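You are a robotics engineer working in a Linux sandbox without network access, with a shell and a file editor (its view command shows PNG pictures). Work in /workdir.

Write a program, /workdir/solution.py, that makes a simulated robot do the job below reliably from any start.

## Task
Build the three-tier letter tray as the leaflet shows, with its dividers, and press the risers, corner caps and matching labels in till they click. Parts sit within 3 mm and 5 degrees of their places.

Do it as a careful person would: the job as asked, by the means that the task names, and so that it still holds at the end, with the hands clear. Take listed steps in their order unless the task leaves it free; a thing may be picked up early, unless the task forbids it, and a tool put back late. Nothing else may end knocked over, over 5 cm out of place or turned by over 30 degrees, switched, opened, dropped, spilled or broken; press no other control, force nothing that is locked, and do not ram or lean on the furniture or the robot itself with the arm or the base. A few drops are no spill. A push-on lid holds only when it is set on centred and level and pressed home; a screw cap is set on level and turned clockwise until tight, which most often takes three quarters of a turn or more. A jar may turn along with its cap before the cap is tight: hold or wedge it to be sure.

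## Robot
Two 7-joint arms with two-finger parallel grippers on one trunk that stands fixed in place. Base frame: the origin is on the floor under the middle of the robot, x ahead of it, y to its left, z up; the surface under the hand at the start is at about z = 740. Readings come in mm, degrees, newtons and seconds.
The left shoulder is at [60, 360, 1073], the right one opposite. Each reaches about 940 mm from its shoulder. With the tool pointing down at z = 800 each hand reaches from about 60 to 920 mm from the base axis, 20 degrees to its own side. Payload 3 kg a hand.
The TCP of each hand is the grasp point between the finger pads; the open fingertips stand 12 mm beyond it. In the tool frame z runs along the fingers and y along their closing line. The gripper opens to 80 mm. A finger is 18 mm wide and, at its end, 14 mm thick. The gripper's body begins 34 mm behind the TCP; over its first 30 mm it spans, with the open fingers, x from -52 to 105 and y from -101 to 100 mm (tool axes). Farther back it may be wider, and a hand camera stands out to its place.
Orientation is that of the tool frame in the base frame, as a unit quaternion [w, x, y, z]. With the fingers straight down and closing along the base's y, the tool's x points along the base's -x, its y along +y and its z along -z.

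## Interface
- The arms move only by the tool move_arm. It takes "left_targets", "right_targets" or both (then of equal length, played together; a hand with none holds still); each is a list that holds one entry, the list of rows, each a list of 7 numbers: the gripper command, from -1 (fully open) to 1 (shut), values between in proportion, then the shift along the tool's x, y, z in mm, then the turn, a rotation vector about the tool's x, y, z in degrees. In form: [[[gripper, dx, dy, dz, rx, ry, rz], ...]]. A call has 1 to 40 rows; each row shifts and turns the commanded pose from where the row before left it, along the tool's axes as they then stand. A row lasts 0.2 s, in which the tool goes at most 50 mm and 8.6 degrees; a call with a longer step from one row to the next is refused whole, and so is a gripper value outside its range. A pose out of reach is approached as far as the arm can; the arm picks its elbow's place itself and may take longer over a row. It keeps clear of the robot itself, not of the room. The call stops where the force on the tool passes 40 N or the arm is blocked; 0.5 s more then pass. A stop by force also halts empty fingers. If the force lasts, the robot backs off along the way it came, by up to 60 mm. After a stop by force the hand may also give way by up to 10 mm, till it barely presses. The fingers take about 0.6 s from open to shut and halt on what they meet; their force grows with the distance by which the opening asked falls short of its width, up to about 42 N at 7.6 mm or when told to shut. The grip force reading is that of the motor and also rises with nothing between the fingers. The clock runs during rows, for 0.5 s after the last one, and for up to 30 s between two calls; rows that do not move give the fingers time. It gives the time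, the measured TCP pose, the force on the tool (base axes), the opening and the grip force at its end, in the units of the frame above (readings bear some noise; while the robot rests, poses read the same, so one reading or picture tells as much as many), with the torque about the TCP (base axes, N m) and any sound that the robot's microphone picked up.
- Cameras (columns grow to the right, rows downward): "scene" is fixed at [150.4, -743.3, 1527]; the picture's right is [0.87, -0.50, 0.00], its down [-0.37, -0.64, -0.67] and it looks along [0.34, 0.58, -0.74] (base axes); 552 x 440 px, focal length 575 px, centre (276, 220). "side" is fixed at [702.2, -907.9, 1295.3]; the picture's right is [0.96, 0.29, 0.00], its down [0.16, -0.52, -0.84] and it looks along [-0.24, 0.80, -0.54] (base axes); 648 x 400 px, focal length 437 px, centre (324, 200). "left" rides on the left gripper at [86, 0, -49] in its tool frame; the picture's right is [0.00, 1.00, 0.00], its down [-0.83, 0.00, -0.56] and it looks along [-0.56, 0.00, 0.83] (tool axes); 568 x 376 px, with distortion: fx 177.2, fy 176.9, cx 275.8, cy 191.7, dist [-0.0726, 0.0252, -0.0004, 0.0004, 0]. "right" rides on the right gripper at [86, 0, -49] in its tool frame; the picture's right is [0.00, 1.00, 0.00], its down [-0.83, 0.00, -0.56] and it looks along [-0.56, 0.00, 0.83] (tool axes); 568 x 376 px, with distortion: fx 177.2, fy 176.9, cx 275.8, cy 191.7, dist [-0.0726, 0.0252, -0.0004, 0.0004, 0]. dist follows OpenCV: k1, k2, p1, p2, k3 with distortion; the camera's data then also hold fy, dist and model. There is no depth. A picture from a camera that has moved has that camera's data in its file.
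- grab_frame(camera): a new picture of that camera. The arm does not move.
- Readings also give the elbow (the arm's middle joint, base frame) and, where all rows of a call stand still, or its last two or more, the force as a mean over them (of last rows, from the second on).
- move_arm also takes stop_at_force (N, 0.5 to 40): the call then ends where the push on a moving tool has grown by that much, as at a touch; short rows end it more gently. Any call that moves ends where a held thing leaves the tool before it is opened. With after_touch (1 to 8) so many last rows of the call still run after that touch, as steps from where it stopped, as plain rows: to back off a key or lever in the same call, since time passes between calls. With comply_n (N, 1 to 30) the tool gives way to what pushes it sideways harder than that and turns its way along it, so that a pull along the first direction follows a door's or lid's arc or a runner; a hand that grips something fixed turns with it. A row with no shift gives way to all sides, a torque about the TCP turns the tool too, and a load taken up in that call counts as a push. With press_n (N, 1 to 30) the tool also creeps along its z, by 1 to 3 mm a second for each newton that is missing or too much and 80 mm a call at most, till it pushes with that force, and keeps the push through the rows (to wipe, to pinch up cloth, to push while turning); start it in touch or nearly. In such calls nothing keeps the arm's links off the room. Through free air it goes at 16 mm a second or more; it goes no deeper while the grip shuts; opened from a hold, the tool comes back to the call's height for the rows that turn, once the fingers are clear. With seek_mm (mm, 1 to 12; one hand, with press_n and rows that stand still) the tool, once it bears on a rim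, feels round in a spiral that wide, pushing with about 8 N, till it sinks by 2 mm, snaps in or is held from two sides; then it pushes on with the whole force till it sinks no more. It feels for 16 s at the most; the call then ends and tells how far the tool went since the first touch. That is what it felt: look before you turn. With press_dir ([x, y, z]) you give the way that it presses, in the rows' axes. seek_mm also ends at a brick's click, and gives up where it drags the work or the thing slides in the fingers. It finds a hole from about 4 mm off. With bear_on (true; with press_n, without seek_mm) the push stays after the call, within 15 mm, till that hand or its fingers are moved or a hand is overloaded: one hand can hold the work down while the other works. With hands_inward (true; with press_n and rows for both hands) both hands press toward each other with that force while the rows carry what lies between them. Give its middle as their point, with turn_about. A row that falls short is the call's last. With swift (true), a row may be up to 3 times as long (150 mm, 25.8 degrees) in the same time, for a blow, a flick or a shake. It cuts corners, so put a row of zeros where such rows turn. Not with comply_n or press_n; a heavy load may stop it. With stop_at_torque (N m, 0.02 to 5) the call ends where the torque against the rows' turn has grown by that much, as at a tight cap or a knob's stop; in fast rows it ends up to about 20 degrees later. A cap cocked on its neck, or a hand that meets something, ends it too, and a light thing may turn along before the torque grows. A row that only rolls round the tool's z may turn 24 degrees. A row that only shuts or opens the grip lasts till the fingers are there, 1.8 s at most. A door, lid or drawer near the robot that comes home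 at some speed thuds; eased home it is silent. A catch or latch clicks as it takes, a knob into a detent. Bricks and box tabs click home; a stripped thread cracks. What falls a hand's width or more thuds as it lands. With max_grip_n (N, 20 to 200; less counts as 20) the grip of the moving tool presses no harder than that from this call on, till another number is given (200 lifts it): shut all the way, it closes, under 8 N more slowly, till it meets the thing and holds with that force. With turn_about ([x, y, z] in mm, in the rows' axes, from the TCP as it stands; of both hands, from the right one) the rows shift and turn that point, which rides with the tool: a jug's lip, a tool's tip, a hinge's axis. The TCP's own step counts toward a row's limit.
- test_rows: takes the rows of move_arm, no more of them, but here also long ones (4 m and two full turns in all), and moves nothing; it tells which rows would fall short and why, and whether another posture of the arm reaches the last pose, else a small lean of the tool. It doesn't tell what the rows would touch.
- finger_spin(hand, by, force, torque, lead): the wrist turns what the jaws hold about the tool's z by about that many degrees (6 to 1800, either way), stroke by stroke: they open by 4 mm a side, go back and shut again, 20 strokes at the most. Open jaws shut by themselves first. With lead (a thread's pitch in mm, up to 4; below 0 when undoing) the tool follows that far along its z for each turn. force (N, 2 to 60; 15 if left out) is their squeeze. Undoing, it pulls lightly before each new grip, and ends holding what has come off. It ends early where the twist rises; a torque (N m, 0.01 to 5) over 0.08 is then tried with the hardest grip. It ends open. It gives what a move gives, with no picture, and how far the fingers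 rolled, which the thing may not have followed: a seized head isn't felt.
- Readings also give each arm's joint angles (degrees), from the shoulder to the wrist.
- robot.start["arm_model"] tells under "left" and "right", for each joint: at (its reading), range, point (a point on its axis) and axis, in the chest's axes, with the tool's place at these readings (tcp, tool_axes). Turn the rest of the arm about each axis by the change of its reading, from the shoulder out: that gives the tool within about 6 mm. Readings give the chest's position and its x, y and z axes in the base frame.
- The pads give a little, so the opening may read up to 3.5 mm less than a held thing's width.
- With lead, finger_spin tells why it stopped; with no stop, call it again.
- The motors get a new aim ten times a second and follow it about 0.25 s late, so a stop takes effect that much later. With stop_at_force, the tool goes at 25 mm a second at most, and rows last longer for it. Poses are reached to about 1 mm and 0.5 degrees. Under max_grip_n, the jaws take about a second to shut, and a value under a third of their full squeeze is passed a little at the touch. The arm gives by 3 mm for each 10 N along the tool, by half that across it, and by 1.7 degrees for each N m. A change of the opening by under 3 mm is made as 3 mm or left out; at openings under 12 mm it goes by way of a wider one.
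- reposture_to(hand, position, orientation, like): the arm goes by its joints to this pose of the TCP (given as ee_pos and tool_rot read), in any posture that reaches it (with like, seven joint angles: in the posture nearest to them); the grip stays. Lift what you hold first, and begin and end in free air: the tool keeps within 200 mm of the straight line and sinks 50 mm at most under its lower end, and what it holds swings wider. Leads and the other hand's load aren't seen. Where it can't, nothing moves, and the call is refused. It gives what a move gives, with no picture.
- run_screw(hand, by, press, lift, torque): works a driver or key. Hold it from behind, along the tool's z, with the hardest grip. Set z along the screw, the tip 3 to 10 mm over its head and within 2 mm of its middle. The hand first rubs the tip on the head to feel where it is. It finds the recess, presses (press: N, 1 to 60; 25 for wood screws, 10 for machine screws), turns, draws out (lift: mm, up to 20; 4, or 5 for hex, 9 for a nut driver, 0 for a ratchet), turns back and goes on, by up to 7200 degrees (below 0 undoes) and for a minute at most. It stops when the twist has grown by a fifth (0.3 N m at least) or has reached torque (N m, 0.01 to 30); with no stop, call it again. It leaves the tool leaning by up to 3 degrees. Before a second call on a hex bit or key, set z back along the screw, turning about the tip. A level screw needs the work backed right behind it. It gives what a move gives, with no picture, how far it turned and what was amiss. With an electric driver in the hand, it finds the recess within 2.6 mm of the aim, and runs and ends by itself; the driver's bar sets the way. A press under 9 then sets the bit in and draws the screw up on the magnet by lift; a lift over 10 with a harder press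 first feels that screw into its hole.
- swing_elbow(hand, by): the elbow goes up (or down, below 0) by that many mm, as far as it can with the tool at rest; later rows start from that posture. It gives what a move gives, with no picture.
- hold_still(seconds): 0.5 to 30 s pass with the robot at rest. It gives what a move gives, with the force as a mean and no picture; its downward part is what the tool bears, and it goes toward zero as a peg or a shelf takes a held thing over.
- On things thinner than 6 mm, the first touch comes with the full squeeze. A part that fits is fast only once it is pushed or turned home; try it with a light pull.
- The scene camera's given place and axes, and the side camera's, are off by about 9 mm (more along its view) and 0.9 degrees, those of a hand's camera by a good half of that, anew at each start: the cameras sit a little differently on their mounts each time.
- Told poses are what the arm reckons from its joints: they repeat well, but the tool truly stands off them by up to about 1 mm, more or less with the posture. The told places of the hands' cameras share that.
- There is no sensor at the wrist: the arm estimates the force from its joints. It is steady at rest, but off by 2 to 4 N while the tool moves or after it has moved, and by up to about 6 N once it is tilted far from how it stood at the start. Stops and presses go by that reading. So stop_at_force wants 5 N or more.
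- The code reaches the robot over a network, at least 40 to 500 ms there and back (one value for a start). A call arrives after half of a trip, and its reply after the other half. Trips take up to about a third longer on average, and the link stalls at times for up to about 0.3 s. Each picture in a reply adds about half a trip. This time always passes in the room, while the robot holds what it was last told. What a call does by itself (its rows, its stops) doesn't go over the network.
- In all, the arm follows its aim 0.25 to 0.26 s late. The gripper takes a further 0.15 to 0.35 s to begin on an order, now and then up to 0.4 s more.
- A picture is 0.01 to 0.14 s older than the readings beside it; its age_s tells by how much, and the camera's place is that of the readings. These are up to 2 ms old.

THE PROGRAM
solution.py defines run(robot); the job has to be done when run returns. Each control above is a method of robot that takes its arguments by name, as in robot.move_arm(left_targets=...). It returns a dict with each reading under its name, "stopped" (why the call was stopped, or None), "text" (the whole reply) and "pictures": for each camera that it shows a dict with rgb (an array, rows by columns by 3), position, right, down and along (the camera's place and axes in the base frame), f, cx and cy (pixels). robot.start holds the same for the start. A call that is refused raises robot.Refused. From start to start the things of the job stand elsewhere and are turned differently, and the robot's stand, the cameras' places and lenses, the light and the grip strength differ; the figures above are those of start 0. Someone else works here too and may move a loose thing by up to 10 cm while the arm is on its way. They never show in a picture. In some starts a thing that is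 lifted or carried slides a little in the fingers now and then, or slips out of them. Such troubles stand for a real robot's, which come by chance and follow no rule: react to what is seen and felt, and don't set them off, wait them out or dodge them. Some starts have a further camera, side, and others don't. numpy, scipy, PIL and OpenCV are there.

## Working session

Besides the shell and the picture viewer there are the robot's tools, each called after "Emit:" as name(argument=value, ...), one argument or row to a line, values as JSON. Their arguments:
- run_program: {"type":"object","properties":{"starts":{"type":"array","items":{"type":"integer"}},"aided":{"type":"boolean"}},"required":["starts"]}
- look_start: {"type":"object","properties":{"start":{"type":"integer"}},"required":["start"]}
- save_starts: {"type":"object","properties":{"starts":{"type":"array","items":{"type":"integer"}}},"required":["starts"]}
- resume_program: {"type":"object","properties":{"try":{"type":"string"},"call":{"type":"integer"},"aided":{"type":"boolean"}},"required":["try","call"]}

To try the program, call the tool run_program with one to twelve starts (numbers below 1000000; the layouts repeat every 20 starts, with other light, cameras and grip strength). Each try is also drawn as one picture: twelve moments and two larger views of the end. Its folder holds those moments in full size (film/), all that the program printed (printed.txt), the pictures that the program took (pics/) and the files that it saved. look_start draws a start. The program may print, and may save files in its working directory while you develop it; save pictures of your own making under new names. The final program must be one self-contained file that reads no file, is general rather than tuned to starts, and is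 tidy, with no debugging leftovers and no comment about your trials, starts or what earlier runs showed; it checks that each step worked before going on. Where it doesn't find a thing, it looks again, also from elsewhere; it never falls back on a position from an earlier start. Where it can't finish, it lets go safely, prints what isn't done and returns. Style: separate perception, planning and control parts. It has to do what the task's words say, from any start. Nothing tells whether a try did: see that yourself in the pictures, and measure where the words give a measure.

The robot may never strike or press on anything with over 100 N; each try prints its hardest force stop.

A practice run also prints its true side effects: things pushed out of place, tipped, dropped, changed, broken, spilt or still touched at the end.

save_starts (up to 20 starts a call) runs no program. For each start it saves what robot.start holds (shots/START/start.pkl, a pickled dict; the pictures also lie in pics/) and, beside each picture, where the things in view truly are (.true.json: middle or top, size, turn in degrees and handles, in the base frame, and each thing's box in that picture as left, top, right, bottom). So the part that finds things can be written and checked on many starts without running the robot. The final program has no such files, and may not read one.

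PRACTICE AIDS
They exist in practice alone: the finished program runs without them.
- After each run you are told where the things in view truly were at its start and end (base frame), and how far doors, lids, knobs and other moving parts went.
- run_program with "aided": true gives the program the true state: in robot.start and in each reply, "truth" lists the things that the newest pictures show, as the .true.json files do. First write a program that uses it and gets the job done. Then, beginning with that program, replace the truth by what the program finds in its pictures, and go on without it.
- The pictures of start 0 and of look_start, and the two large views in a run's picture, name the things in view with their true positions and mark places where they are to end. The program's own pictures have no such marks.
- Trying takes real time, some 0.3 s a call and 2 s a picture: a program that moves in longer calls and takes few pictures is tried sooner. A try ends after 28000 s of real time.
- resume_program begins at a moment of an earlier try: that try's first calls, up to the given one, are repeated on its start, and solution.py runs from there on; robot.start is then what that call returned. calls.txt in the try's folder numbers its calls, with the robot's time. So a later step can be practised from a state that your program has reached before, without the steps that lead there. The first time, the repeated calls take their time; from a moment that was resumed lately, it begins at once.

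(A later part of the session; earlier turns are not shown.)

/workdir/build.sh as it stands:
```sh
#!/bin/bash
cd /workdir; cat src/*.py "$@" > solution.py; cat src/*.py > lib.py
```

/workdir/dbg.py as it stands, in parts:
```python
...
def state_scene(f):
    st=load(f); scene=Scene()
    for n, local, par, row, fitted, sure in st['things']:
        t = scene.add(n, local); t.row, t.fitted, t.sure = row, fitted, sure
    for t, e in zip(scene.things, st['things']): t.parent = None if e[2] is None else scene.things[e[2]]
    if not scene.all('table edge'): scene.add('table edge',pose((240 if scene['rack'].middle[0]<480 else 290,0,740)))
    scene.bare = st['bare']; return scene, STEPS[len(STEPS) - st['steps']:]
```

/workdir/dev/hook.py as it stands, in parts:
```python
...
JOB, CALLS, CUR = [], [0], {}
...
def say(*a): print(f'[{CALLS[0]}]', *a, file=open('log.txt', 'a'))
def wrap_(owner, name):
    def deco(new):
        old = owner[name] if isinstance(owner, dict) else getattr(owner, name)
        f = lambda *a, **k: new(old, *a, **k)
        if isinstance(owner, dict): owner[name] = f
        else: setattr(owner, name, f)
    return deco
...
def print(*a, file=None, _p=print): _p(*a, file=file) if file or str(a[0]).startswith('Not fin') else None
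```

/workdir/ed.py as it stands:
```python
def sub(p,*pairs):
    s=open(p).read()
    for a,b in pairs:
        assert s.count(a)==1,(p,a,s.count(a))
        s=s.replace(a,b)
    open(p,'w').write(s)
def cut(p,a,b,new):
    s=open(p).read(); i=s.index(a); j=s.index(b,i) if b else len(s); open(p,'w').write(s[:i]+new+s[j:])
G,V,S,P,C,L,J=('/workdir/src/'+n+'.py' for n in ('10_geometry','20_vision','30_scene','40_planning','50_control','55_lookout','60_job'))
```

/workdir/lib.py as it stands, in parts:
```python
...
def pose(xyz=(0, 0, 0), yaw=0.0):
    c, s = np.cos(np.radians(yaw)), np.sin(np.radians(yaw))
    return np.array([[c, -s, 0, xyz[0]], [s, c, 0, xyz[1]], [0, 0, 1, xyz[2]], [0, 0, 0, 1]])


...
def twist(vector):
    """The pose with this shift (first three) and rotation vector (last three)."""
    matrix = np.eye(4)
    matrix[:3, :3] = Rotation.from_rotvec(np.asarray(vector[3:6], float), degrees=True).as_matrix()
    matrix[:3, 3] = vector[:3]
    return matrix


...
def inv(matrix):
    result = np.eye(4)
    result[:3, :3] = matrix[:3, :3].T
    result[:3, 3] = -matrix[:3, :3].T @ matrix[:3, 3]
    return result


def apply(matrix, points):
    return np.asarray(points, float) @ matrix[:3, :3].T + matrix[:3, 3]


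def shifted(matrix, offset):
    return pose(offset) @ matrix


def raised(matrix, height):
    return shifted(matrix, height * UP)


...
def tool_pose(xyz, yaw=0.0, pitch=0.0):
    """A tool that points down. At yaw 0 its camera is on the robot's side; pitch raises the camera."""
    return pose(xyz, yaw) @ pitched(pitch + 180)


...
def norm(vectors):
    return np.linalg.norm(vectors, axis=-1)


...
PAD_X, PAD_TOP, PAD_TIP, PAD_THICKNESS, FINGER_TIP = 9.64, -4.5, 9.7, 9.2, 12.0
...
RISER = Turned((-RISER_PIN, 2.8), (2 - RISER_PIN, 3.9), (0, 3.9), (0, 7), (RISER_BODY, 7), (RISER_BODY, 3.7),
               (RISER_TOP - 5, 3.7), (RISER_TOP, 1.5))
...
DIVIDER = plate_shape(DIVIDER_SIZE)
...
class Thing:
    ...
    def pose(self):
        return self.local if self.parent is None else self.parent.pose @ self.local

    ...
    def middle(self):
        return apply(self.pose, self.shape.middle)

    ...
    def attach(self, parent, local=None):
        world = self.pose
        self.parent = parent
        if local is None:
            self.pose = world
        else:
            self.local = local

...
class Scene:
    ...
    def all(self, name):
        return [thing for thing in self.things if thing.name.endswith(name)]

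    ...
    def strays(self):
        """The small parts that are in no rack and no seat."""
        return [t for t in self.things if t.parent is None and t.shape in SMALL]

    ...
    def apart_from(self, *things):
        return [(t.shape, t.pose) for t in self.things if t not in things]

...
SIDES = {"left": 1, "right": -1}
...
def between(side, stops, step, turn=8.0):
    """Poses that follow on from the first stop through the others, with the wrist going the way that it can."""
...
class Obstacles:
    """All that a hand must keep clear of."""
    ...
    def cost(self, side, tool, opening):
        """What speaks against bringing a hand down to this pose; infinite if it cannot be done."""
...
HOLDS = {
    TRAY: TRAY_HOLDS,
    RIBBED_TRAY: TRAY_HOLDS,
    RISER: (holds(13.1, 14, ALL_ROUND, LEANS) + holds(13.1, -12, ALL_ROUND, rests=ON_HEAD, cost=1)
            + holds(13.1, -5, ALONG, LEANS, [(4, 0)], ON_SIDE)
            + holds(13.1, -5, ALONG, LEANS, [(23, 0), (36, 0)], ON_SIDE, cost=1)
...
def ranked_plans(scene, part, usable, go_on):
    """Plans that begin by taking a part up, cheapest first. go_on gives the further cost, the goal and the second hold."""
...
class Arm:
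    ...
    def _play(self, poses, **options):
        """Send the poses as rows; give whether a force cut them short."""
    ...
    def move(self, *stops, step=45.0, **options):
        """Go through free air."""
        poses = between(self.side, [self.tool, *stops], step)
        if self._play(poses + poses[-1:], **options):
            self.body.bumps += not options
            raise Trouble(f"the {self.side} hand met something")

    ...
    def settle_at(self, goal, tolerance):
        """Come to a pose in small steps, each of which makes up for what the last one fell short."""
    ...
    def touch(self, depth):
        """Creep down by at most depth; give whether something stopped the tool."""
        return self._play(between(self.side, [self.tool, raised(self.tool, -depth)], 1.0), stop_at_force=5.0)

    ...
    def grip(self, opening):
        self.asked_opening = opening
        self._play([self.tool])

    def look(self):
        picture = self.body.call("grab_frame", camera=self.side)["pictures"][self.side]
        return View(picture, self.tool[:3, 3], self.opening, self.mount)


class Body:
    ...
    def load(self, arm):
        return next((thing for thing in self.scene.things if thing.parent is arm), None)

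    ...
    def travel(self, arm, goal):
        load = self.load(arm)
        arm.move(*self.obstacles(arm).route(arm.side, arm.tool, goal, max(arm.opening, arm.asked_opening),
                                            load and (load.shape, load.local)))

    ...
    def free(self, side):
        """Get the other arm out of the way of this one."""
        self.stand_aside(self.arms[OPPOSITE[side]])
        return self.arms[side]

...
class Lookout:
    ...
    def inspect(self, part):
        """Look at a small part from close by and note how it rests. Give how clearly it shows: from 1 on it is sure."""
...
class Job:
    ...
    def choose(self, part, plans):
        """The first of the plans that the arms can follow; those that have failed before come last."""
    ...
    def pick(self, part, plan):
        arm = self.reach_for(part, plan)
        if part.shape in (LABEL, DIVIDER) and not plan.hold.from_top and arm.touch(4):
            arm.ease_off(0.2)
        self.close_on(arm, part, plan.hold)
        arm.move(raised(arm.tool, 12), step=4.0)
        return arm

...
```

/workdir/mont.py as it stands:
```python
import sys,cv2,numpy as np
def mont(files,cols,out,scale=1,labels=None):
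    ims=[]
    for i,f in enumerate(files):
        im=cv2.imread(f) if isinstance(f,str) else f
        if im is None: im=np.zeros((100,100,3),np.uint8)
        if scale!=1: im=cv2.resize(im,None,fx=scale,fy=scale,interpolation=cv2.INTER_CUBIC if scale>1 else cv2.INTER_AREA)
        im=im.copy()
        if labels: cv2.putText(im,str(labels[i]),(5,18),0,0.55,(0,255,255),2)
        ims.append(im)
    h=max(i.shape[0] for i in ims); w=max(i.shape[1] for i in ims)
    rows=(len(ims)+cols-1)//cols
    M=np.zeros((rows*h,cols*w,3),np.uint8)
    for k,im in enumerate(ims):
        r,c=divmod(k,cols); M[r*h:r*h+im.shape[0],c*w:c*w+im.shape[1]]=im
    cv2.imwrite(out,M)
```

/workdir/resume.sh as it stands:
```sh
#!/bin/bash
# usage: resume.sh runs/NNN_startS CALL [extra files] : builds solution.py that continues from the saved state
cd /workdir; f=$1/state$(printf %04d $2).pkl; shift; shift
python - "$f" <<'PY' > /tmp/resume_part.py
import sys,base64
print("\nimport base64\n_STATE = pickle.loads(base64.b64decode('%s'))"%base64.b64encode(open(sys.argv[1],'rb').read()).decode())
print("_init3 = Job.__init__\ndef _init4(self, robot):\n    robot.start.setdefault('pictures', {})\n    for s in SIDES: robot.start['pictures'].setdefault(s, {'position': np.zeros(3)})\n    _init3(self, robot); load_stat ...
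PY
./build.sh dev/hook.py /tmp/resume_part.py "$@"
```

```bash
cd /workdir && sed -n 110,533p src/30_scene.py
```

```text
            scene.add(colour + " tray", levelled(fit.pose, TABLE_Z + TEAL_FEET * (colour == "teal")))


def find_racks(scene, views):
    for fit, near in search_table(RACK, TABLE_Z + RACK_SIZE[2], 90, views, 8):
        place = levelled(fit.pose, TABLE_Z + RACK_SIZE[2])
        known = scene.all("tray") + scene.all("rack")
        if len(scene.all("rack")) < 2 and all(norm(t.pose[:2, 3] - place[:2, 3]) > 120 for t in known):
            scene.add("rack", place)


def agreement(views, group, others=()):
    """The share of a group's visible edges that the views confirm."""
    matches = [match_group(view, group, others, 2) for view in views]
    return sum(m.agreeing for m in matches) / max(sum(m.share.sum() for m in matches), 5.0)


def stands_at(scene, shape, where, views, least=0.42):
    """Whether the views show a part of this shape in just this place. Seen edge on, an empty slot looks like a plate."""
    eyes = apply(inv(where), [view.camera[:3, 3] for view in views])
    oblique = [view for view, eye in zip(views, eyes) if shape in (RISER, CAP) or abs(eye[1]) > 0.15 * norm(eye)]
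    return any(Fit([(shape, SELF)], where, [view], (1.5, 1.5, 1, 0.5, 0.5, 0.5), FINE,
                   [(t.shape, t.pose) for t in scene.all("rack") + scene.all("tray")]).merit > least
               for view in best_views(oblique or views, shape, where, 2))


def rack_seats(row):
    """What a rack with its holes in this row has seats for, and where."""
    return ([(RISER if x < 50 else CAP, pose((x, row, 0))) for x in RACK_HOLES]
            + [(DIVIDER, pose((RACK_DIVIDER, -row, -RACK_DEPTH)))]
            + [(LABEL, pose((x, -row, -RACK_DEPTH))) for x in RACK_LABELS])


def empty_seats(scene, rack):
    return [(shape, seat) for shape, seat in rack_seats(rack.row)
            if all(norm(t.local[:3, 3] - seat[:3, 3]) > 10 for t in scene.family(rack)[1:])]


def find_rack_contents(scene, rack, views):
    """Tell which way round a rack stands, and which of its seats hold a riser, a divider or a label."""
    near = best_views(views, RACK, rack.pose, 4)
    if len(scene.family(rack)) == 1:
        ways = itertools.product((rack.pose, rack.pose @ pose(yaw=180)), (-RACK_ROW, RACK_ROW))
        rack.pose, rack.row = max(ways, key=lambda way: agreement(
            near, [(shape, way[0] @ seat) for shape, seat in rack_seats(way[1]) if shape is not CAP], [(RACK, way[0])]))
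    for shape, seat in empty_seats(scene, rack):
        where = rack.pose @ seat
        if shape is LABEL and stands_at(scene, shape, where, near):
            scene.add(label_name(where, best_views(near, shape, where, 2)), seat, rack)
        elif shape in (RISER, DIVIDER) and stands_at(scene, shape, where, near):
            scene.add("riser" if shape is RISER else "divider", seat, rack)


def find_leaflet(scene, views):
    middle = np.mean([rack.pose[:2, 3] for rack in scene.all("rack")], axis=0)
    guess = pose((middle[0] + 260, middle[1], TABLE_Z)) @ twist([0, 0, 0, 0, LEAFLET_LEAN, 0])
    near = best_views(views, LEAFLET, guess, 6)
    low = LEAFLET.edges.point[:, 2] < 2
    sides = LEAFLET.edges.only(np.flatnonzero(~low)[::3])
    fits = [Fit([(LEAFLET, SELF)], place @ pose(shift), near, (10, 10, 1, 0.1, 1, 2), COARSE)
            for place in sweep([(LEAFLET.edges.only(low).moved(guess), near)], guess, (110, 240), 35, 4.0, 6)
            for shift in best_shifts([(view, sides.moved(place), place) for view in near], (0, 200, 0), 3.0, 2)]
    best = max(fits, key=lambda fit: fit.merit)
    if best.score > 0.6:
        scene.add("leaflet", best.pose)


def find_table_edge(scene, views):
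    guess = pose((260, 0, TABLE_Z))
    edges = level_edges(TABLE_EDGE.edges.moved(guess), 100)
    scene.add("table edge", sweep([(edges, [view]) for view in views], guess, (80, 1), 3, 3.0, 1)[0])


def masked_mean(values, mask, radii, cell):
    """The mean of the unmasked values in a ring about each cell, and the share of the ring that is unmasked."""
    reach = int(radii[1] / cell)
    distance = cell * np.hypot(*np.mgrid[-reach:reach + 1, -reach:reach + 1])
    ring = ((distance >= radii[0]) & (distance <= radii[1])).astype(np.float32)
    share, total = (cv2.filter2D(a.astype(np.float32), -1, ring / ring.sum()) for a in (mask, values * mask))
    return total / np.maximum(share, 1e-3), share


def brown_spots(scene, views, middle, reach, count, cell=2.0):
    """Places that the views show as a small spot of warmer colour than what is around it, clearest first."""
    blockers = [(t.shape, t.pose, 2.0) for t in scene.things if t.shape not in (RACK, RISER, CAP)]
    xs, ys = (np.arange(m - r, m + r + 1, cell) for m, r in zip(middle, np.broadcast_to(reach, 2)))
    grid = np.stack(np.meshgrid(xs, ys, middle[2:], indexing="ij"), -1)[:, :, 0]
    total, weight = np.zeros(grid.shape[:2]), np.full(grid.shape[:2], 0.02)
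    for view in views:
        eye = view.camera[:3, 3]
        distance = norm(grid - eye)
        seen = distance < 480
        behind = grid + (grid - eye) * 10 / (eye[2] - grid[..., 2:])
        seen[seen] = view.sees(behind[seen], blockers, hand_margin=3)
        warm = np.minimum(warmth(view.sample(view.project(grid))), 1.2)
        inner, inner_share = masked_mean(warm, seen, (0, 6.5), cell)
        outer, outer_share = masked_mean(warm, seen, (14, 20), cell)
        trust = (inner_share > 0.7) * (outer_share > 0.3) * (250 / distance) ** 4
        total += trust * (inner - outer)
        weight += trust
    contrast = total / weight
    peaks = highest_peaks(contrast * (contrast == maximum_filter(contrast, int(16 / cell))), count)
    return [grid[tuple(peak)] for peak in peaks if contrast[tuple(peak)] > 0.35 and scene.over_table(grid[tuple(peak)])
            and all(norm(cap.middle - grid[tuple(peak)]) > 18 for cap in scene.all("cap"))]


def refit(scene, thing, views, reach=8.0, support=0):
    """Whether a thing, with all that stands in it, is near its known pose. If so, that pose is brought up to date."""
    family, frame = scene.family(thing), pose(thing.pose[:3, 3])
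    members = [(t.shape, inv(frame) @ t.pose) for t in family]
    if thing.shape is RACK:
        members += [(HOLE, inv(frame) @ thing.pose @ seat) for shape, seat in empty_seats(scene, thing)
                    if shape in (RISER, CAP)]
    fit = locate(members, frame, views, reach, 3.0, STANDING, scene.apart_from(*family))
    found = fit.score > 0.5 and fit.support > support
    if found:
        thing.root.pose = levelled(fit.pose, frame[2, 3]) @ inv(frame) @ thing.root.pose
    return found


def find_moved(scene, thing, views):
    """Whether a tray or a rack is found within a hand's length of its known pose."""
    root, start = thing.root, thing.root.pose
    on_root = inv(start) @ thing.pose
    edges = level_edges(thing.shape.edges.moved(thing.pose), 150)
    for place in sweep([(edges, views)], thing.pose, 130, 90 if thing.shape in TRAYS else 45, 4.0, 6):
        root.pose = place @ inv(on_root)
        if refit(scene, thing, views, support=150):
            return True
    root.pose = start
    return False


def calibrate_on(scene, views):
    """Refine a camera's mount from the trays and racks that several of its views show."""
    things = scene.all("tray") + scene.all("rack")
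    heights = [thing.pose[2, 3] for thing in things]
    sightings = [(thing, [view for view in views if norm(view.camera[:3, 3] - thing.pose[:3, 3]) < 450
                          and view.sees(apply(thing.pose, thing.shape.skin[::20])).mean() > 0.6]) for thing in things]
    mount, score = calibrate(views, [sighting for sighting in sightings if len(sighting[1]) > 1])
    for thing, z in zip(things, heights):
        thing.pose = levelled(thing.pose, z)
    return mount, score


def between_pads(shape, held):
    local = apply(held, shape.skin)
    return ((np.abs(local[:, :2]) < (PAD_X + 2, 30)).all(1) & (local[:, 2] < PAD_TIP)).any()


def fit_in_hand(part, guess, view, others, play):
    """Fit a held part near a guess, which may be off by play: mm across and along the sight, and degrees."""
    x, _, z = apply(inv(view.tool) @ guess, part.shape.middle) - view.mount[:3, 3]
    frame = view.tool @ pitched(np.degrees(np.arctan2(x, z)))
    frame[:3, 3] = part.parent.pose[:3, 3]
    fit = Fit([(part.shape, inv(frame) @ guess)], frame, [view], play, FINE, others)
    return fit, fit.pose @ inv(frame) @ guess


def at_likely_distance(part, where, view):
    """One view hardly tells how far off a small part is: it has stayed near where it was, or has slid straight down."""
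    if part.shape not in (RISER, CAP, LABEL):
        return where
    pinched = (inv(part.local) @ PINCH)[:3, 3]
    moved = apply(where, pinched) - apply(part.pose, pinched)
    sight = apply(where, part.shape.middle) - view.camera[:3, 3]
    weights = np.array([1, 1, 0.05 if norm(np.cross(moved, sight)) > 1.5 * norm(sight) else 1])
    return shifted(where, -sight * (moved @ (weights * sight)) / (sight @ (weights * sight)))


def refit_held(scene, part, view):
    """Whether a part shows in the fingers, and where. The pads leave it free to slide down and to turn between them."""
    others = scene.apart_from(part)
    aside, sag = (0.2, 3.0) if part.shape in TRAYS else (FIXED, FIXED)
    best, where = fit_in_hand(part, part.pose, view, others, (
        1, aside, 1 if part.shape is DIVIDER else 2, sag, 0.3 if part.shape in (CAP, LABEL) else 1.5, aside))
    to_beat = 1.15 * best.merit
    plumb = view.tool @ pitched(np.degrees(np.arctan2(-view.tool[2, 0], -view.tool[2, 2])))
    for turn in (0, -6, 6, -12, 12, -20, 20, -30, 30, -42, 42, -55, 55):
        if best.score > (0.8 if abs(turn) < 30 else 0.55):
            break
        slid = shifted(view.tool, 18 * plumb[:3, 2]) @ PINCH @ pitched(turn) @ inv(PINCH) @ part.local
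        edges = visible_edges(view, [(part.shape, slid)], ())
        edges = edges.only(slice(None, None, 1 + len(edges.point) // 80))
        for shift in best_shifts([(view, edges, plumb)], (3, 0, 22), 1.0, 2 if turn else 4):
            guess = shifted(slid, plumb[:3, :3] @ shift)
            if between_pads(part.shape, inv(view.tool) @ guess):
                fit, found = fit_in_hand(part, guess, view, others, (1, aside, 1, sag, 2 if turn else 0.5, aside))
                merit = fit.merit * (0.9 - abs(turn) / 250 if turn else 1)
                if merit > to_beat:
                    best, where, to_beat = fit, found, merit
    if best.score > 0.4:
        part.pose = at_likely_distance(part, where, view)
    return best.score > 0.4


def seems_upside_down(scene, riser, view):
    """Whether a held riser shows better with its long pin where the short one was thought to be."""
    scores = [fit_in_hand(riser, way, view, scene.apart_from(riser), np.ones(6))[0].score
              for way in (riser.pose, end_for_end(RISER, riser.pose))]
    return scores[1] > scores[0]


class BrownPatch:
    """The part of a picture round a cap, split into what is brown and what is not."""

    ZOOM, HALF = 3, 36
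    HULLS = [np.vstack([Edges.ring((0, 0, z), r - 0.2, step=r / 4).point for z, r in profile])
             for profile in (CAP.profile[1:4], CAP.profile[4:-1])]

    def __init__(self, view, near, others):
        self.view, self.corner = view, view.project(near) - self.HALF
        steps = np.arange(2 * self.HALF * self.ZOOM) / self.ZOOM
        pixels = self.corner + np.stack(np.meshgrid(steps, steps), -1)
        colours = cv2.GaussianBlur(view.sample(pixels), (0, 0), 1.5)
        coarse = pixels[1::self.ZOOM, 1::self.ZOOM]
        at_cap, beyond = (view.on_level(coarse.reshape(-1, 2), z) for z in (near[2], near[2] - 12))
        open_to_view = (view.sees(at_cap, [(s, p, 0.5) for s, p in others]) & (norm(at_cap - near) < 24)
                        & view.sees(beyond, [(s, p, 1.5) for s, p in others if s not in (RACK, RISER, LEAFLET)]))
        self.valid = np.kron(open_to_view.reshape(coarse.shape[:2]), np.ones((self.ZOOM, self.ZOOM), bool))
        warm = warmth(colours)
        plain, brown = np.percentile(warm[self.valid], (35, 95)) if self.valid.any() else (0, 0)
        self.brown = self.valid & (warm > plain + max(0.25, 0.6 * (brown - plain)))

    def overlap(self, where):
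        """How many cells are both brown and covered by a cap at this pose, and how many are either."""
        drawn = np.zeros(self.brown.shape, np.uint8)
        for hull in self.HULLS:
            pixels = (self.view.project(apply(where, hull)) - self.corner) * self.ZOOM
            cv2.fillConvexPoly(drawn, cv2.convexHull(np.rint(16 * pixels).astype(np.int32)), 1, shift=4)
        drawn = (drawn > 0) & self.valid
        return np.count_nonzero(drawn & self.brown), np.count_nonzero(drawn | self.brown)


def fit_cap(scene, cap, views):
    """How well the views show a stray cap near its known place, by its colour and its edges, and how it rests.

    If it is sure how the cap rests, it can only have rolled, and most likely it has not.
    """
    near, others = np.r_[cap.middle[:2], scene.floor_under(cap.middle) + 10], scene.apart_from(cap)
    patches = [BrownPatch(view, near, others) for view in views]
    seen = [p.view.on_level(p.corner + np.argwhere(p.brown)[:, ::-1] / p.ZOOM, near[2]) for p in patches]
    middle = np.median(np.vstack(seen + [near[None]]), axis=0)[:2]

    def placed(values, rest):
        return shifted(pose(yaw=6 * values[2]) @ rest, (*values[:2], 0))

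    def misfit(values, rest):
        both, either = np.sum([patch.overlap(placed(values, rest)) for patch in patches], axis=0)
        return 1 - both / max(either, 500)

    def refined(start, rest):
        rolls = 10 < tilt_of(rest) < 170
        found = minimize(misfit, start, (rest,), "Nelder-Mead", options=dict(
            initial_simplex=start + np.r_[np.zeros((1, 3)), 2 * np.eye(3)], xatol=0.1, fatol=0.002))
        where = placed(found.x * (1, 1, rolls), rest)
        frame = pose(apply(where, CAP.middle))
        fit = Fit([(CAP, inv(frame) @ where)], frame, views, (1, 1, 0.1, 0.1, 0.1, 8 if rolls else 0.1), FINE, others)
        return (1 - found.fun + fit.score) / 2, fit.pose @ inv(frame) @ where

    results = []
    if cap.sure:
        merit, where = refined(np.r_[cap.middle[:2], 0], shifted(cap.pose, (*-cap.middle[:2], 0)))
        results.append((merit + 0.1, where))
    for tilt in CAP_RESTS:
        if not cap.sure or abs(tilt - tilt_of(cap.pose)) < 10:
            rest = resting(CAP, pitched(tilt), (-3 * np.sin(np.radians(tilt)), 0), scene.floor_under(middle))
            starts = [np.r_[middle, turn / 6] for turn in (range(0, 360, 20) if tilt % 180 else [0])]
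            results += [refined(start, rest) for start in sorted(starts, key=lambda values: misfit(values, rest))[:5]]
    return best_of(results)


def find_caps(scene, views):
    """Add the caps that are not known yet: those in the racks' holes, and strays that want a closer look."""
    for spot in brown_spots(scene, views, (*TABLE_MIDDLE, TABLE_Z + 19), (280, 560), 6)[:4 - len(scene.all("cap"))]:
        holes = [(seat, rack) for rack in scene.all("rack") for shape, seat in empty_seats(scene, rack)
                 if shape is CAP and norm((rack.pose @ seat)[:2, 3] - spot[:2]) < 7]
        scene.add("cap", *(holes[0] if holes else [pose((*spot[:2], TABLE_Z + CAP_PIN))])).sure = bool(holes)


def blind_to_known(scene, views, *but):
    """The views with all that is known left out of them, down to the empty holes and slots of the racks."""
    seats = [(HOLE, rack.pose @ seat) if shape in (RISER, CAP) else (shape, rack.pose @ at_height(seat, -shape.high[2]))
             for rack in scene.all("rack") for shape, seat in empty_seats(scene, rack)]
    return [view.without(scene.apart_from(*but) + seats) for view in views]


def fallen_turns(shape, cell):
    """How a fallen riser, label or divider may be turned: on a face, or on an edge and against something."""
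    def angles(first, last, lever):
        return np.linspace(first, last, 1 + int(np.ceil(np.radians(last - first) * lever / (1.6 * cell))))

    if shape is RISER:
        tilts, lever = [pitched(angle) for angle in angles(0, 180, 25)], 25
    else:
        lever, flat = shape.high[0], twist([0, 0, 0, 90, 0, 0])
        tilts = [twist([0, 0, 0, angle, 0, 0]) for angle in angles(0, 90, shape.middle[2])]
        tilts += [pitched(angle) @ flat for angle in angles(0, 90 if shape is LABEL else 30, lever)[1:]]
    return [pose(yaw=yaw) @ tilt for tilt in tilts for yaw in angles(0, 360, lever)[1:]]


def squared(shape, where):
    """A pose turned the shortest way till the shape would rest on a face, on an end or on its round side."""
    axis = where[:3, np.abs(where[2, :3]).argmax()]
    if shape is RISER and abs(where[2, 2]) < 0.7:
        axis = UP - where[2, 2] * where[:3, 2]
    return nudged(where, [0, 0, 0, *Rotation.align_vectors([UP], [axis * np.sign(axis[2])])[0].as_rotvec(degrees=True)])


def fit_freely(scene, part, views, guess, reaches=(4, 3, 2, 2, 1.5, 1.5)):
    """How well the views show a fallen part near a guess, and its pose. It rests squarely or else leans on something."""
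    shape, others = TOPPLED_TRAY if part.shape in TRAYS else part.shape, scene.apart_from(part)

    def fitted(where, spread, leans):
        frame = pose(apply(where, shape.middle))
        fit = Fit([(shape, inv(frame) @ where)], frame, views, spread, reaches, others)
        where = fit.pose @ inv(frame) @ where
        whole = sum(Match(view, own_edges(view, shape, where), 1.5).share.sum() for view in views)
        gap = min(other.distance(apply(inv(place) @ where, shape.skin)) for other, place in others)
        odd = min(gap, lowest(shape, where) - TABLE_Z) < -3.5 or leans and gap > 4
        merit = (1.3 * fit.score - 0.3) * np.sqrt(fit.support / max(fit.score, 0.01) / whole)
        return merit * scene.over_table(frame[:3, 3]) * (0.6 if odd else 0.85 if leans else 1), where

    results = [fitted(guess, (4, 4, 3, 6, 6, 6), True)]
    for start in (guess, results[0][1]):
        middle, square = apply(start, shape.middle), squared(shape, start)
        floor = scene.floor_under(middle, part)
        if norm(difference(square, start)) < 15:
            merit, where = fitted(resting(shape, square, middle[:2], floor), (3, 3, 0.5, 0.1, 0.1, 5), False)
            results.append((merit, raised(where, floor - lowest(shape, where))))
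    return best_of(results)


def best_of(results):
    return max(results, key=lambda result: result[0])


def fit_fallen(scene, part, views):
    """How well close views show a stray riser, label or divider near its known place, and its pose."""
    shape, blanked = part.shape, blind_to_known(scene, views, part)
    floor, cell = scene.floor_under(part.middle), 3.0 if shape is DIVIDER else 2.0
    heights = (TABLE_Z, TABLE_Z + 14) if floor < TABLE_Z + 20 else (floor, floor + 4)
    guesses = tumble(shape, fallen_turns(shape, cell), blanked, part.middle, 30, heights, cell, 6)
    merit, where = best_of(fit_freely(scene, part, blanked, guess) for guess in guesses)
    ways = [fit_freely(scene, part, blanked, way) for way in (where, end_for_end(shape, where))]
    if shape is LABEL:
        merit, where = max(ways, key=lambda way: way[0] * lettering(way[1], views))
        return merit * (label_name(where, views) == part.name), where
    likely = UP if shape is DIVIDER else 0.1 * part.handled * part.pose[:3, 2]
    merit, where = max(ways, key=lambda way: way[0] + way[1][:3, 2] @ likely)
    return merit, where @ pose(yaw=np.degrees(np.arctan2(-where[2, 1], -where[2, 0])) * (shape is RISER))


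def lettering(where, views):
    """How much a label's brightness varies along the line where its lettering is if it is this way up."""
    total = 0
    for view in views:
        face = LABEL_SIZE[1] / 2 * np.sign(apply(inv(where), view.camera[:3, 3])[1])
        lines = apply(where, [[(x, face, z) for x in np.arange(-16, 16.1, 0.7)] for z in (16, 18, 20)])
        total += np.log(np.maximum(view.sample(view.project(lines)).sum(2), 1)).std(1).mean()
    return total


def label_name(where, views):
    """Which label it is, by the colour of the bare side that is uppermost."""
    _, y, z = where[2, :3]
    bare = (0, LABEL_SIZE[2] * (z > 0)) if abs(z) > abs(y) else (LABEL_SIZE[1] / 2 * np.sign(y), 5)
    return colour_name(colour_at(views, apply(where, [(x, *bare) for x in range(-20, 21, 5)]))) + " label"


def find_loose_tray(scene, tray, views):
    """Whether a tray that is not in the stack is found near its known place. It may lie aslant or lean on other things."""
    blanked, slopes = blind_to_known(scene, views, tray), range(-96, 97, 8)
    turns = [twist([0, 0, 0, x, y, 0]) @ pose(yaw=yaw_of(tray.pose) + yaw)
             for x, y, yaw in itertools.product(slopes, slopes, range(-42, 43, 7)) if np.hypot(x, y) < 100]
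    guesses = []
    for rough in tumble(TOPPLED_TRAY, turns, blanked, tray.middle, 140, (TABLE_Z, TABLE_Z + 100), 8.0, 4):
        turns = [nudged(rough, [0, 0, 0, *turn]) for turn in itertools.product((-6, -3, 0, 3, 6), repeat=3)]
        guesses += tumble(TOPPLED_TRAY, turns, blanked, apply(rough, tray.shape.middle), 15,
                          lowest(tray.shape, rough) + np.array([-20, 20]), 3.0, 1)
    last, tray.pose = tray.pose, levelled(tray.pose, TABLE_Z)
    if find_moved(scene, tray, views):
        guesses.append(tray.pose)
    _, where = best_of(fit_freely(scene, tray, blanked, guess, COARSE) for guess in guesses)
    merit, where = fit_freely(scene, tray, blanked, where)
    tray.pose = where if merit > 0.3 else last
    return merit > 0.3


def sits_level(scene, tray, view):
    """Whether a tray has come down on all four of its risers."""
    fit = Fit([(tray.shape, SELF)], tray.pose, [view], (2, 2, 4, 3, 3, 1), COARSE, scene.apart_from(tray))
    corners = [(*corner, TRAY_HEIGHT) for corner in CORNERS]
    return fit.score > 0.5 and (apply(fit.pose, corners) - apply(tray.pose, corners))[:, 2].max() < 4


def likely_places(scene, part, views):
    """Poses near which the views suggest that a lost part lies, likeliest first. Most do not go far."""
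    stands = [t for t in scene.all("rack") + scene.all("tray") if scene.floor_under(t.middle) > TABLE_Z + 8]
    areas = {round(scene.floor_under(t.middle)): (t.middle[:2] if t.shape in TRAYS else TABLE_MIDDLE,
                                                  130 if t.shape in TRAYS else (250, 300)) for t in stands}
    areas[TABLE_Z + 2] = (TABLE_MIDDLE, (280, 580))
    if part.shape is CAP:
        return [pose(spot) for floor, (middle, reach) in sorted(areas.items(), reverse=True)
                for spot in brown_spots(scene, views, (*middle, floor + 15), reach, 8)
                if abs(scene.floor_under(spot) - floor) < 5]
    blanked, found = blind_to_known(scene, views, part), []
    for floor, (middle, reach) in areas.items():
        for guess in tumble(part.shape, fallen_turns(part.shape, 4.0), blanked, middle, reach, (floor, floor), 4.0, 12):
            near = best_views(blanked, part.shape, guess, 3)
            if near and abs(scene.floor_under(apply(guess, part.shape.middle)) - floor) < 15:
                found.append(fit_freely(scene, part, near, guess, FINE))
    found.sort(key=lambda result: -result[0] - 0.15 * (norm((result[1] - part.pose)[:2, 3]) < 90))
    middles = [apply(where, part.shape.middle) for _, where in found]
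    return [where for i, (_, where) in enumerate(found) if all(norm(middles[i] - m) > 35 for m in middles[:i])]


def bare_spots(scene, views):
    """Places on the table where the views show nothing but known things."""
    xs, ys = np.arange(310.0, 641, 5), np.arange(-520.0, 521, 5)
    busy = np.max([view.edge_grid(xs, ys, TABLE_Z).max(0) for view in blind_to_known(scene, views)], axis=0)
    busy = cv2.blur((busy > 128).astype(np.float32), (15, 15))
    return [np.array([xs[i], ys[j]]) for i in range(6, len(xs) - 6, 4) for j in range(6, len(ys) - 6, 4)
            if busy[i, j] < 0.15]
```

```bash
cd /workdir && cat > dev/x_drag.py <<'E'

def truth_of(arm, near):
    arm.look(); T = [t for t in CUR['truth'] if 'middle' in t]
    t = min(T, key=lambda t: norm(np.array(t['middle']) - near)); return t['name'], t['middle'], t.get('turn', t.get('turned'))
def drag(job, part, way, force, pitches, yaws):
    body = job.body
    top = np.r_[part.middle[:2], apply(part.pose, part.shape.hull)[:, 2].max()]
    ob = Obstacles(job.scene.apart_from(part)); best = (np.inf,)
    for side, yaw, pitch in itertools.product(SIDES, yaws, pitches):
        depth = FINGER_TIP * np.cos(np.radians(pitch)) + PAD_X * abs(np.sin(np.radians(pitch)))
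        tool = tool_pose(top + (0, 0, depth), yaw, pitch)
        low = apply(tool, (np.sign(-tool[2, 0]) * PAD_X * (pitch != 0), 0, FINGER_TIP)); tool = shifted(tool, (*(top - low)[:2], 0))
        c = ob.cost(side, tool, 0) + ob.cost(side, shifted(tool, way), 0)
        if c < best[0]: best = (c, side, tool, yaw, pitch)
    say('DRAG', part.name, part.middle, way, force, best[0], best[1], best[3:])
    arm = body.free(best[1]); tool = best[2]; arm.asked_opening = 0
    body.travel(arm, raised(tool, 15)); say('  before', truth_of(arm, part.middle))
    arm.settle_at(raised(tool, 3), 0.5); arm.touch(10); start = arm.tool; say('  z', (arm.tool - tool)[2, 3], arm.force)
    arm._play(between(arm.side, [arm.tool, shifted(arm.tool, way)], 4.0), press_n=force, press_dir=(-arm.tool[2, :3]).tolist())
    say('  moved', (arm.tool - start)[:3, 3], arm.force); arm.move(raised(arm.tool, 30), step=8.0)
    t = truth_of(arm, part.middle + way); say('  after', t); part.pose = shifted(part.pose, np.r_[(t[1] - part.middle)[:2], 0])
@wrap_(Job, 'build')
def _(old, self):
    sc = self.scene; r = [t for t in sc.strays() if t.shape is RISER][0]
    drag(self, r, np.array([-40., 5, 0]), 5, (0, 12, -12, 24, -24, 36), range(0, 360, 30))
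    drag(self, r, np.array([-30., 0, 0]), 5, (24, -24, 36), range(0, 360, 30))
    d = min(sc.all('divider'), key=lambda t: t.middle[1])
    plan = self.choose(d, ranked_plans(sc, d, HOLDS[DIVIDER][:10], lambda *_: (0, None, None)))
    arm = self.pick(d, plan); self.body.travel(arm, tool_pose((430, -230, 800), 0) ); 
    self.body.travel(arm, pose((430, -232, 746)) @ twist([0, 0, 0, 25, 0, 0]) @ inv(d.local)); arm.grip(60); d.attach(None); arm.move(raised(arm.tool, 80))
    self.lookout.inspect(d); say('div', d.middle, d.pose[:3, 2])
    for way, f, p in (((30., 0, 0), 5, (0,)), ((-30., 0, 0), 5, (24,)), ((30., -10, 0), 8, (36,)), ((0., 15, 0), 3, (12,))):
        drag(self, d, np.array(way), f, p, range(0, 360, 90))
E
./resume.sh runs/028_start315 182 dev/x_drag.py; python - <<'E'
import pickle
r=pickle.load(open('/workdir/runs/028_start315/v0136.pkl','rb')) if 0 else None
import glob
r=pickle.load(open(sorted(glob.glob('/workdir/runs/028_start315/v*.pkl'))[20],'rb')); print(r['truth'][0])
E
```

```text
{'name': 'teal letter tray', 'centre': [490.0, 20.0, 756.0], 'size': [194.0, 232.0, 32.0], 'yaw': -90.0, 'tilt': 0, 'foot_top_z': [740.0, 772.0]}
```

```bash
cd /workdir && sed -i "s/if 'middle' in t\]/if 'centre' in t]/; s/np.array(t\['middle'\]) - near)); return t\['name'\], t\['middle'\], t.get('turn', t.get('turned'))/np.array(t['centre']) - near)); return t['name'], t['centre'], t.get('yaw')/" dev/x_drag.py && ./resume.sh runs/028_start315 182 dev/x_drag.py && grep -n "centre'" dev/x_drag.py | cut -c1-200
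```

```text
3:    arm.look(); T = [t for t in CUR['truth'] if 'centre' in t]
4:    t = min(T, key=lambda t: norm(np.array(t['centre']) - near)); return t['name'], t['centre'], t.get('yaw')
```

Emit:
resume_program(
  try="028_start315",
  call=182,
  aided=true,
)

```text
start 315: the program crashed; ended at 375 s after 0 calls; force stops 0; side effects: none; picture: runs/029_start315/film.png
truly, at the start (base frame, mm): teal letter tray middle [490.0, 20.0, 756.0], turned -90.0 degrees; orange letter tray middle [399.0, 455.0, 755.0], turned 50.0 degrees; cream letter tray middle [441.0, -380.0, 755.0], turned -86.0 degrees; tray divider middle [528.0, 227.0, 765.0], turned 0.0 degrees; tray divider middle [529.0, -169.0, 765.0], turned 1.0 degrees; aluminium riser middle [325.0, 173.0, 777.0], turned -90.0 degrees; aluminium riser middle [326.0, -118.0, 777.0], turned -89.0 degrees; aluminium riser middle [375.0, 173.0, 777.0], turned -90.0 degrees; aluminium riser middle [376.0, -117.0, 777.0], turned -89.0 degrees; teal label tab middle [322.0, 227.0, 760.0], turned 0.0 degrees; aluminium riser middle [425.0, 173.0, 777.0], turned -90.0 degrees; aluminium riser middle [426.0, -117.0, 777.0], turned -89.0 degrees; aluminium riser middle [475.0, 173.0, 777.0], turned -90.0 degrees; aluminium riser middle [476.0, -116.0, 777.0], turned -89.0 degrees; orange label tab middle [324.0, -172.0, 760.0], turned 1.0 degrees; corner cap middle [522.0, 145.0, 749.0], turned -136.0 degrees
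truly, at the end (base frame, mm): teal letter tray middle [488.0, 22.0, 756.0], turned -91.0 degrees; orange letter tray middle [399.0, 455.0, 755.0], turned 50.0 degrees; cream letter tray middle [441.0, -380.0, 755.0], turned -86.0 degrees; tray divider middle [528.0, 227.0, 765.0], turned 0.0 degrees; tray divider middle [529.0, -169.0, 765.0], turned 1.0 degrees; aluminium riser middle [593.0, 109.0, 795.0], turned -106.0 degrees; aluminium riser middle [326.0, -118.0, 777.0], turned -89.0 degrees; aluminium riser middle [375.0, 173.0, 777.0], turned -90.0 degrees; aluminium riser middle [376.0, -117.0, 777.0], turned -89.0 degrees; teal label tab middle [322.0, 227.0, 760.0], turned 0.0 degrees; aluminium riser middle [425.0, 173.0, 777.0], turned -90.0 degrees; aluminium riser middle [591.0, -67.0, 795.0], turned 16.0 degrees; aluminium riser middle [475.0, 173.0, 777.0], turned -90.0 degrees; aluminium riser middle [547.0, -77.0, 747.0], turned -105.0 degrees; orange label tab middle [324.0, -172.0, 760.0], turned 1.0 degrees; corner cap middle [601.0, 310.0, 749.0], turned 44.0 degrees
Traceback (most recent call last):
  File "solution.py", line 2428, in run
    job.build()
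    ~~~~~~~~~^^
  File "solution.py", line 2445, in <lambda>
    f = lambda *a, **k: new(old, *a, **k)
                        ~~~^^^^^^^^^^^^^^
  File "solution.py", line 2576, in _
    drag(self, r, np.array([-40., 5, 0]), 5, (0, 12, -12, 24, -24, 36), range(0, 360, 30))
    ~~~~^^^^^^^^^^^^^^^^^^^^^^^^^^^^^^^^^^^^^^^^^^^^^^^^^^^^^^^^^^^^^^^^^^^^^^^^^^^^^^^^^^
  File "solution.py", line 2566, in drag
    say('DRAG', part.name, part.middle, way, force, best[0], best[1], best[3:])
                                                             ~~~~^^^
IndexError: tuple index out of range
```

```bash
cd /workdir && cat > t74.py <<'E'
from dbg import *
import sys,time
for f in sys.argv[1:]:
    sc,steps=state_scene(f)
    part=[t for t in sc.strays() if t.shape is RISER][0]
    ob=Obstacles(sc.apart_from(part)); res=[]
    for along in (4,20,38):
      top=apply(part.pose,(0,0,along))+(0,0,7)
      for side, yaw, pitch in itertools.product(SIDES, range(0,360,15), (0,12,-12,24,-24,36,48,60,72)):
        depth = FINGER_TIP * np.cos(np.radians(pitch)) + PAD_X * abs(np.sin(np.radians(pitch)))
        tool = tool_pose(top + (0, 0, depth), yaw, pitch)
        low = apply(tool, (np.sign(-tool[2, 0]) * PAD_X * (pitch != 0), 0, FINGER_TIP)); tool = shifted(tool, (*(top - low)[:2], 0))
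        c=ob.cost(side,raised(tool,1.5),0)
        if np.isfinite(c): res.append((round(float(c),1),side,along,yaw,pitch))
    print(f,len(res),sorted(res)[:12])
E
python t74.py runs/028_start315/state0134.pkl runs/028_start315/state0182.pkl runs/028_start315/state0423.pkl 2>&1 | tail; grep -n "fallen\|PICK" runs/028_start315/log.txt | head
```

```text
runs/028_start315/state0134.pkl 990 [(0.2, 'right', 4, 0, 0), (0.2, 'right', 4, 15, 0), (0.2, 'right', 4, 30, 0), (0.2, 'right', 4, 45, 0), (0.2, 'right', 4, 60, 0), (0.2, 'right', 4, 75, 0), (0.2, 'right', 4, 90, 0), (0.2, 'right', 4, 105, 0), (0.2, 'right', 4, 120, 0), (0.2, 'right', 4, 135, 0), (0.2, 'right', 4, 150, 0), (0.2, 'right', 4, 165, 0)]
runs/028_start315/state0182.pkl 15 [(8.0, 'right', 38, 195, 24), (8.6, 'left', 38, 195, 24), (8.7, 'left', 38, 270, 36), (11.0, 'left', 38, 225, 24), (11.5, 'left', 38, 240, 36), (12.8, 'left', 38, 255, 36), (16.6, 'right', 20, 180, 0), (17.2, 'right', 38, 180, 24), (17.4, 'left', 20, 180, 0), (18.1, 'left', 38, 180, 24), (18.9, 'right', 20, 180, 12), (19.3, 'left', 38, 240, 24)]
runs/028_start315/state0423.pkl 0 []
4:[67] PICK cap [521. 145. 747.] left hd -90 lean 36 w 16.7 cost 13.7  cpu 22
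10:[96] PICK riser [324. 173. 754.] left hd -150 lean 0 w 13.1 cost 0.8  cpu 26
20:[122] PICK riser [ 475. -115.  754.] right hd 31 lean 0 w 13.1 cost 0.9  cpu 30
30:[151]   fallen riser 0.73 [547.84 -77.32 746.86] z [ 0.97 -0.26 -0.  ] x [-0.  0. -1.]
31:[154] PICK riser [ 424. -115.  754.] right hd 31 lean 0 w 13.1 cost 0.8  cpu 63
41:[183] PICK teal label [322. 229. 746.] left hd 0 lean 0 w 4.1 cost 0.7  cpu 70
51:[212] PICK riser [374. 174. 754.] left hd -150 lean 0 w 13.1 cost 0.0  cpu 77
61:[239] PICK riser [ 375. -117.  754.] right hd 31 lean 0 w 13.1 cost 0.0  cpu 84
71:[264] PICK orange tray [394. 459. 740.] left hd -40 lean 0 w 2.8 cost 0.9  cpu 92
81:[288] PICK riser [ 325. -118.  754.] left hd -179 lean 0 w 13.1 cost 1.3  cpu 103
```

```bash
cd /workdir && python - <<'E'
from ed import *
sub('dev/x_drag.py',("    top = np.r_[part.middle[:2], apply(part.pose, part.shape.hull)[:, 2].max()]\n","    top = np.r_[(apply(part.pose, (0, 0, 38)) if part.shape is RISER else part.middle)[:2], apply(part.pose, part.shape.hull)[:, 2].max()]\n"),
("c = ob.cost(side, tool, 0) + ob.cost(side, shifted(tool, way), 0)","c = ob.cost(side, raised(tool, 1.5), 0) + ob.cost(side, raised(shifted(tool, way), 1.5), 0)"),
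("(0, 12, -12, 24, -24, 36), range(0, 360, 30))","(0, 12, -12, 24, -24, 36), range(0, 360, 15))"),
("drag(self, r, np.array([-30., 0, 0]), 5, (24, -24, 36), range(0, 360, 30))","drag(self, r, np.array([-30., 0, 0]), 5, (0, 12, 24), range(0, 360, 15))"),
("    say('DRAG'","    if len(best) < 2: return say('no drag')\n    say('DRAG'"))
E
./resume.sh runs/028_start315 182 dev/x_drag.py
```

```text
(no output)
```

Emit:
resume_program(
  try="028_start315",
  call=182,
  aided=true,
)

```text
start 315: the program crashed; ended at 422 s after 24 calls; force stops 0; side effects: none; picture: runs/030_start315/film.png
truly, at the start (base frame, mm): teal letter tray middle [490.0, 20.0, 756.0], turned -90.0 degrees; orange letter tray middle [399.0, 455.0, 755.0], turned 50.0 degrees; cream letter tray middle [441.0, -380.0, 755.0], turned -86.0 degrees; tray divider middle [528.0, 227.0, 765.0], turned 0.0 degrees; tray divider middle [529.0, -169.0, 765.0], turned 1.0 degrees; aluminium riser middle [325.0, 173.0, 777.0], turned -90.0 degrees; aluminium riser middle [326.0, -118.0, 777.0], turned -89.0 degrees; aluminium riser middle [375.0, 173.0, 777.0], turned -90.0 degrees; aluminium riser middle [376.0, -117.0, 777.0], turned -89.0 degrees; teal label tab middle [322.0, 227.0, 760.0], turned 0.0 degrees; aluminium riser middle [425.0, 173.0, 777.0], turned -90.0 degrees; aluminium riser middle [426.0, -117.0, 777.0], turned -89.0 degrees; aluminium riser middle [475.0, 173.0, 777.0], turned -90.0 degrees; aluminium riser middle [476.0, -116.0, 777.0], turned -89.0 degrees; orange label tab middle [324.0, -172.0, 760.0], turned 1.0 degrees; corner cap middle [522.0, 145.0, 749.0], turned -136.0 degrees
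truly, at the end (base frame, mm): teal letter tray middle [488.0, 22.0, 756.0], turned -91.0 degrees; orange letter tray middle [399.0, 455.0, 755.0], turned 50.0 degrees; cream letter tray middle [441.0, -380.0, 755.0], turned -86.0 degrees; tray divider middle [528.0, 227.0, 765.0], turned 0.0 degrees; tray divider middle [504.0, -172.0, 765.0], turned 1.0 degrees; aluminium riser middle [593.0, 109.0, 795.0], turned -106.0 degrees; aluminium riser middle [301.0, -120.0, 777.0], turned -89.0 degrees; aluminium riser middle [375.0, 173.0, 777.0], turned -90.0 degrees; aluminium riser middle [351.0, -120.0, 777.0], turned -89.0 degrees; teal label tab middle [322.0, 227.0, 760.0], turned 0.0 degrees; aluminium riser middle [425.0, 173.0, 777.0], turned -90.0 degrees; aluminium riser middle [591.0, -67.0, 795.0], turned 16.0 degrees; aluminium riser middle [475.0, 173.0, 777.0], turned -90.0 degrees; aluminium riser middle [523.0, -93.0, 747.0], turned -89.0 degrees; orange label tab middle [298.0, -174.0, 760.0], turned 1.0 degrees; corner cap middle [601.0, 310.0, 749.0], turned 44.0 degrees
Traceback (most recent call last):
  File "solution.py", line 2428, in run
    job.build()
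    ~~~~~~~~~^^
  File "solution.py", line 2445, in <lambda>
    f = lambda *a, **k: new(old, *a, **k)
                        ~~~^^^^^^^^^^^^^^
  File "solution.py", line 2580, in _
    plan = self.choose(d, ranked_plans(sc, d, HOLDS[DIVIDER][:10], lambda *_: (0, None, None)))
  File "solution.py", line 2161, in choose
    return next((plan for plan in fresh_first(itertools.islice(plans, 15), tries) if self.body.can_do(part, plan)), None)
  File "solution.py", line 2161, in <genexpr>
    return next((plan for plan in fresh_first(itertools.islice(plans, 15), tries) if self.body.can_do(part, plan)), None)
                                                                                     ~~~~~~~~~~~~~~~~^^^^^^^^^^^^
  File "solution.py", line 1937, in can_do
    arm, grasp, goal = self.arms[plan.side], part.pose @ plan.hold.tool, plan.goal @ plan.hold.tool
                                                                         ~~~~~~~~~~^~~~~~~~~~~~~~~~
ValueError: matmul: Input operand 0 does not have enough dimensions (has 0, gufunc core with signature (n?,k),(k,m?)->(n?,m?) requires 1)
```

```bash
cd /workdir && grep -v "refit\|inhand" runs/030*/log.txt | cut -c1-200
```

```text
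[182] DRAG riser [547.84 -77.32 746.86] [-40.   5.   0.] 5 32.3826074345199 left (255, 36)
[184]   before ('aluminium riser', [547.0, -77.0, 747.0], -105.0)
[189]   touch [562.3 -80.7 772.9] -> [562.7 -80.7 762.7] lean 36 False yaw 0 0 T [-0.16  0.12 -0.1 ]
[189]   z -6.344696808429603 [1.4 1.1 0.6]
[190]   moved [-37.5   4.2  -7.8] [7.2 0.3 7.7]
[192]   after ('aluminium riser', [524.0, -94.0, 747.0], -90.0)
[192] DRAG riser [524.   -94.   746.86] [-30.   0.   0.] 5 0.9224874432990513 right (75, 0)
[196]   before ('aluminium riser', [524.0, -94.0, 747.0], -90.0)
[201]   touch [538.8 -97.7 769.1] -> [539.  -97.6 765.9] lean 0 True yaw 0 0 T [-0.    0.03 -0.07]
[201]   z 0.22975695616912617 [0.2 1.9 0.7]
[202]   moved [-28.8   0.5  -0.2] [5.6 3.5 4.9]
[204]   after ('aluminium riser', [523.0, -93.0, 747.0], -89.0)
```

```bash
cd /workdir; cat t58.py | head -30; for d in runs/02[1248]_start*; do grep -H -A14 "TROUBLE the part slipped" $d/log.txt | grep -m1 "fallen\|  cap \|loose" | cut -c1-150; done 2>/dev/null | head -30
```

```text
import glob,re
for f in sorted(glob.glob('runs/0*/log.txt')):
    closed="[0]"; L=open(f).read().split('\n'); pick=None
    try: J={int(l.split()[0]):l for l in open(f.replace('log','joints'))}
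    except: J={}
    for l in L:
        if 'PICK' in l: pick=l
        if 'closed' in l: closed=l
        if 'left the tool' in l:
            c=int(l[1:l.index(']')]); m=re.search(r'row (\d+) \((\w+)',l); j=re.findall(r'\[(.*?)\]',J.get(c,''))
            pos=j[m[2]=='right'].split(', ')[:3] if len(j)==2 else None
            print(f[5:-8],re.search(r'PICK (.*?\])',pick)[1] if pick else '',' calls after closing',c-int(closed[1:closed.index(']')]),'row',m[1],pos)
runs/022_start19/log.txt-[533]   fallen cream label 0.66 [458.03 241.27 756.48] z [ 0.31  0.95 -0.  ] x [-0.95  0.31 -0.  ]
runs/022_start6/log.txt-[450]   fallen cream label 0.6 [387.41 203.33 756.34] z [ 0.45  0.89 -0.  ] x [-0.89  0.45  0.  ]
runs/022_start8/log.txt-[124]   cap 0.8 [ 587.88 -219.75  746.68] tilt 50 yaw -98
runs/024_start105/log.txt-[500]   cap 0.82 [322.71 171.87 762.87] tilt 90 yaw 22
runs/024_start108/log.txt-[303]   cap 0.77 [ 581.36 -281.46  746.57] tilt 50 yaw -70
runs/024_start110/log.txt-[362]   fallen riser 0.8 [367.72 -82.79 746.79] z [0.36 0.93 0.  ] x [ 0.  0. -1.]
runs/024_start111/log.txt-[99]   fallen riser 0.29 [ 375.08 -132.48  775.43] z [ 0. -0.  1.] x [ 0.63 -0.77 -0.01]
runs/024_start113/log.txt-[334]   loose orange tray True [458.7  442.65 755.15] tilt 0 yaw 99
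runs/028_start300/log.txt-[277]   fallen riser 0.63 [ 457.62 -209.08  760.87] z [-0.31 -0.95 -0.  ] x [ 0.  0. -1.]
runs/028_start315/log.txt-[151]   fallen riser 0.73 [547.84 -77.32 746.86] z [ 0.97 -0.26 -0.  ] x [-0.  0. -1.]
```

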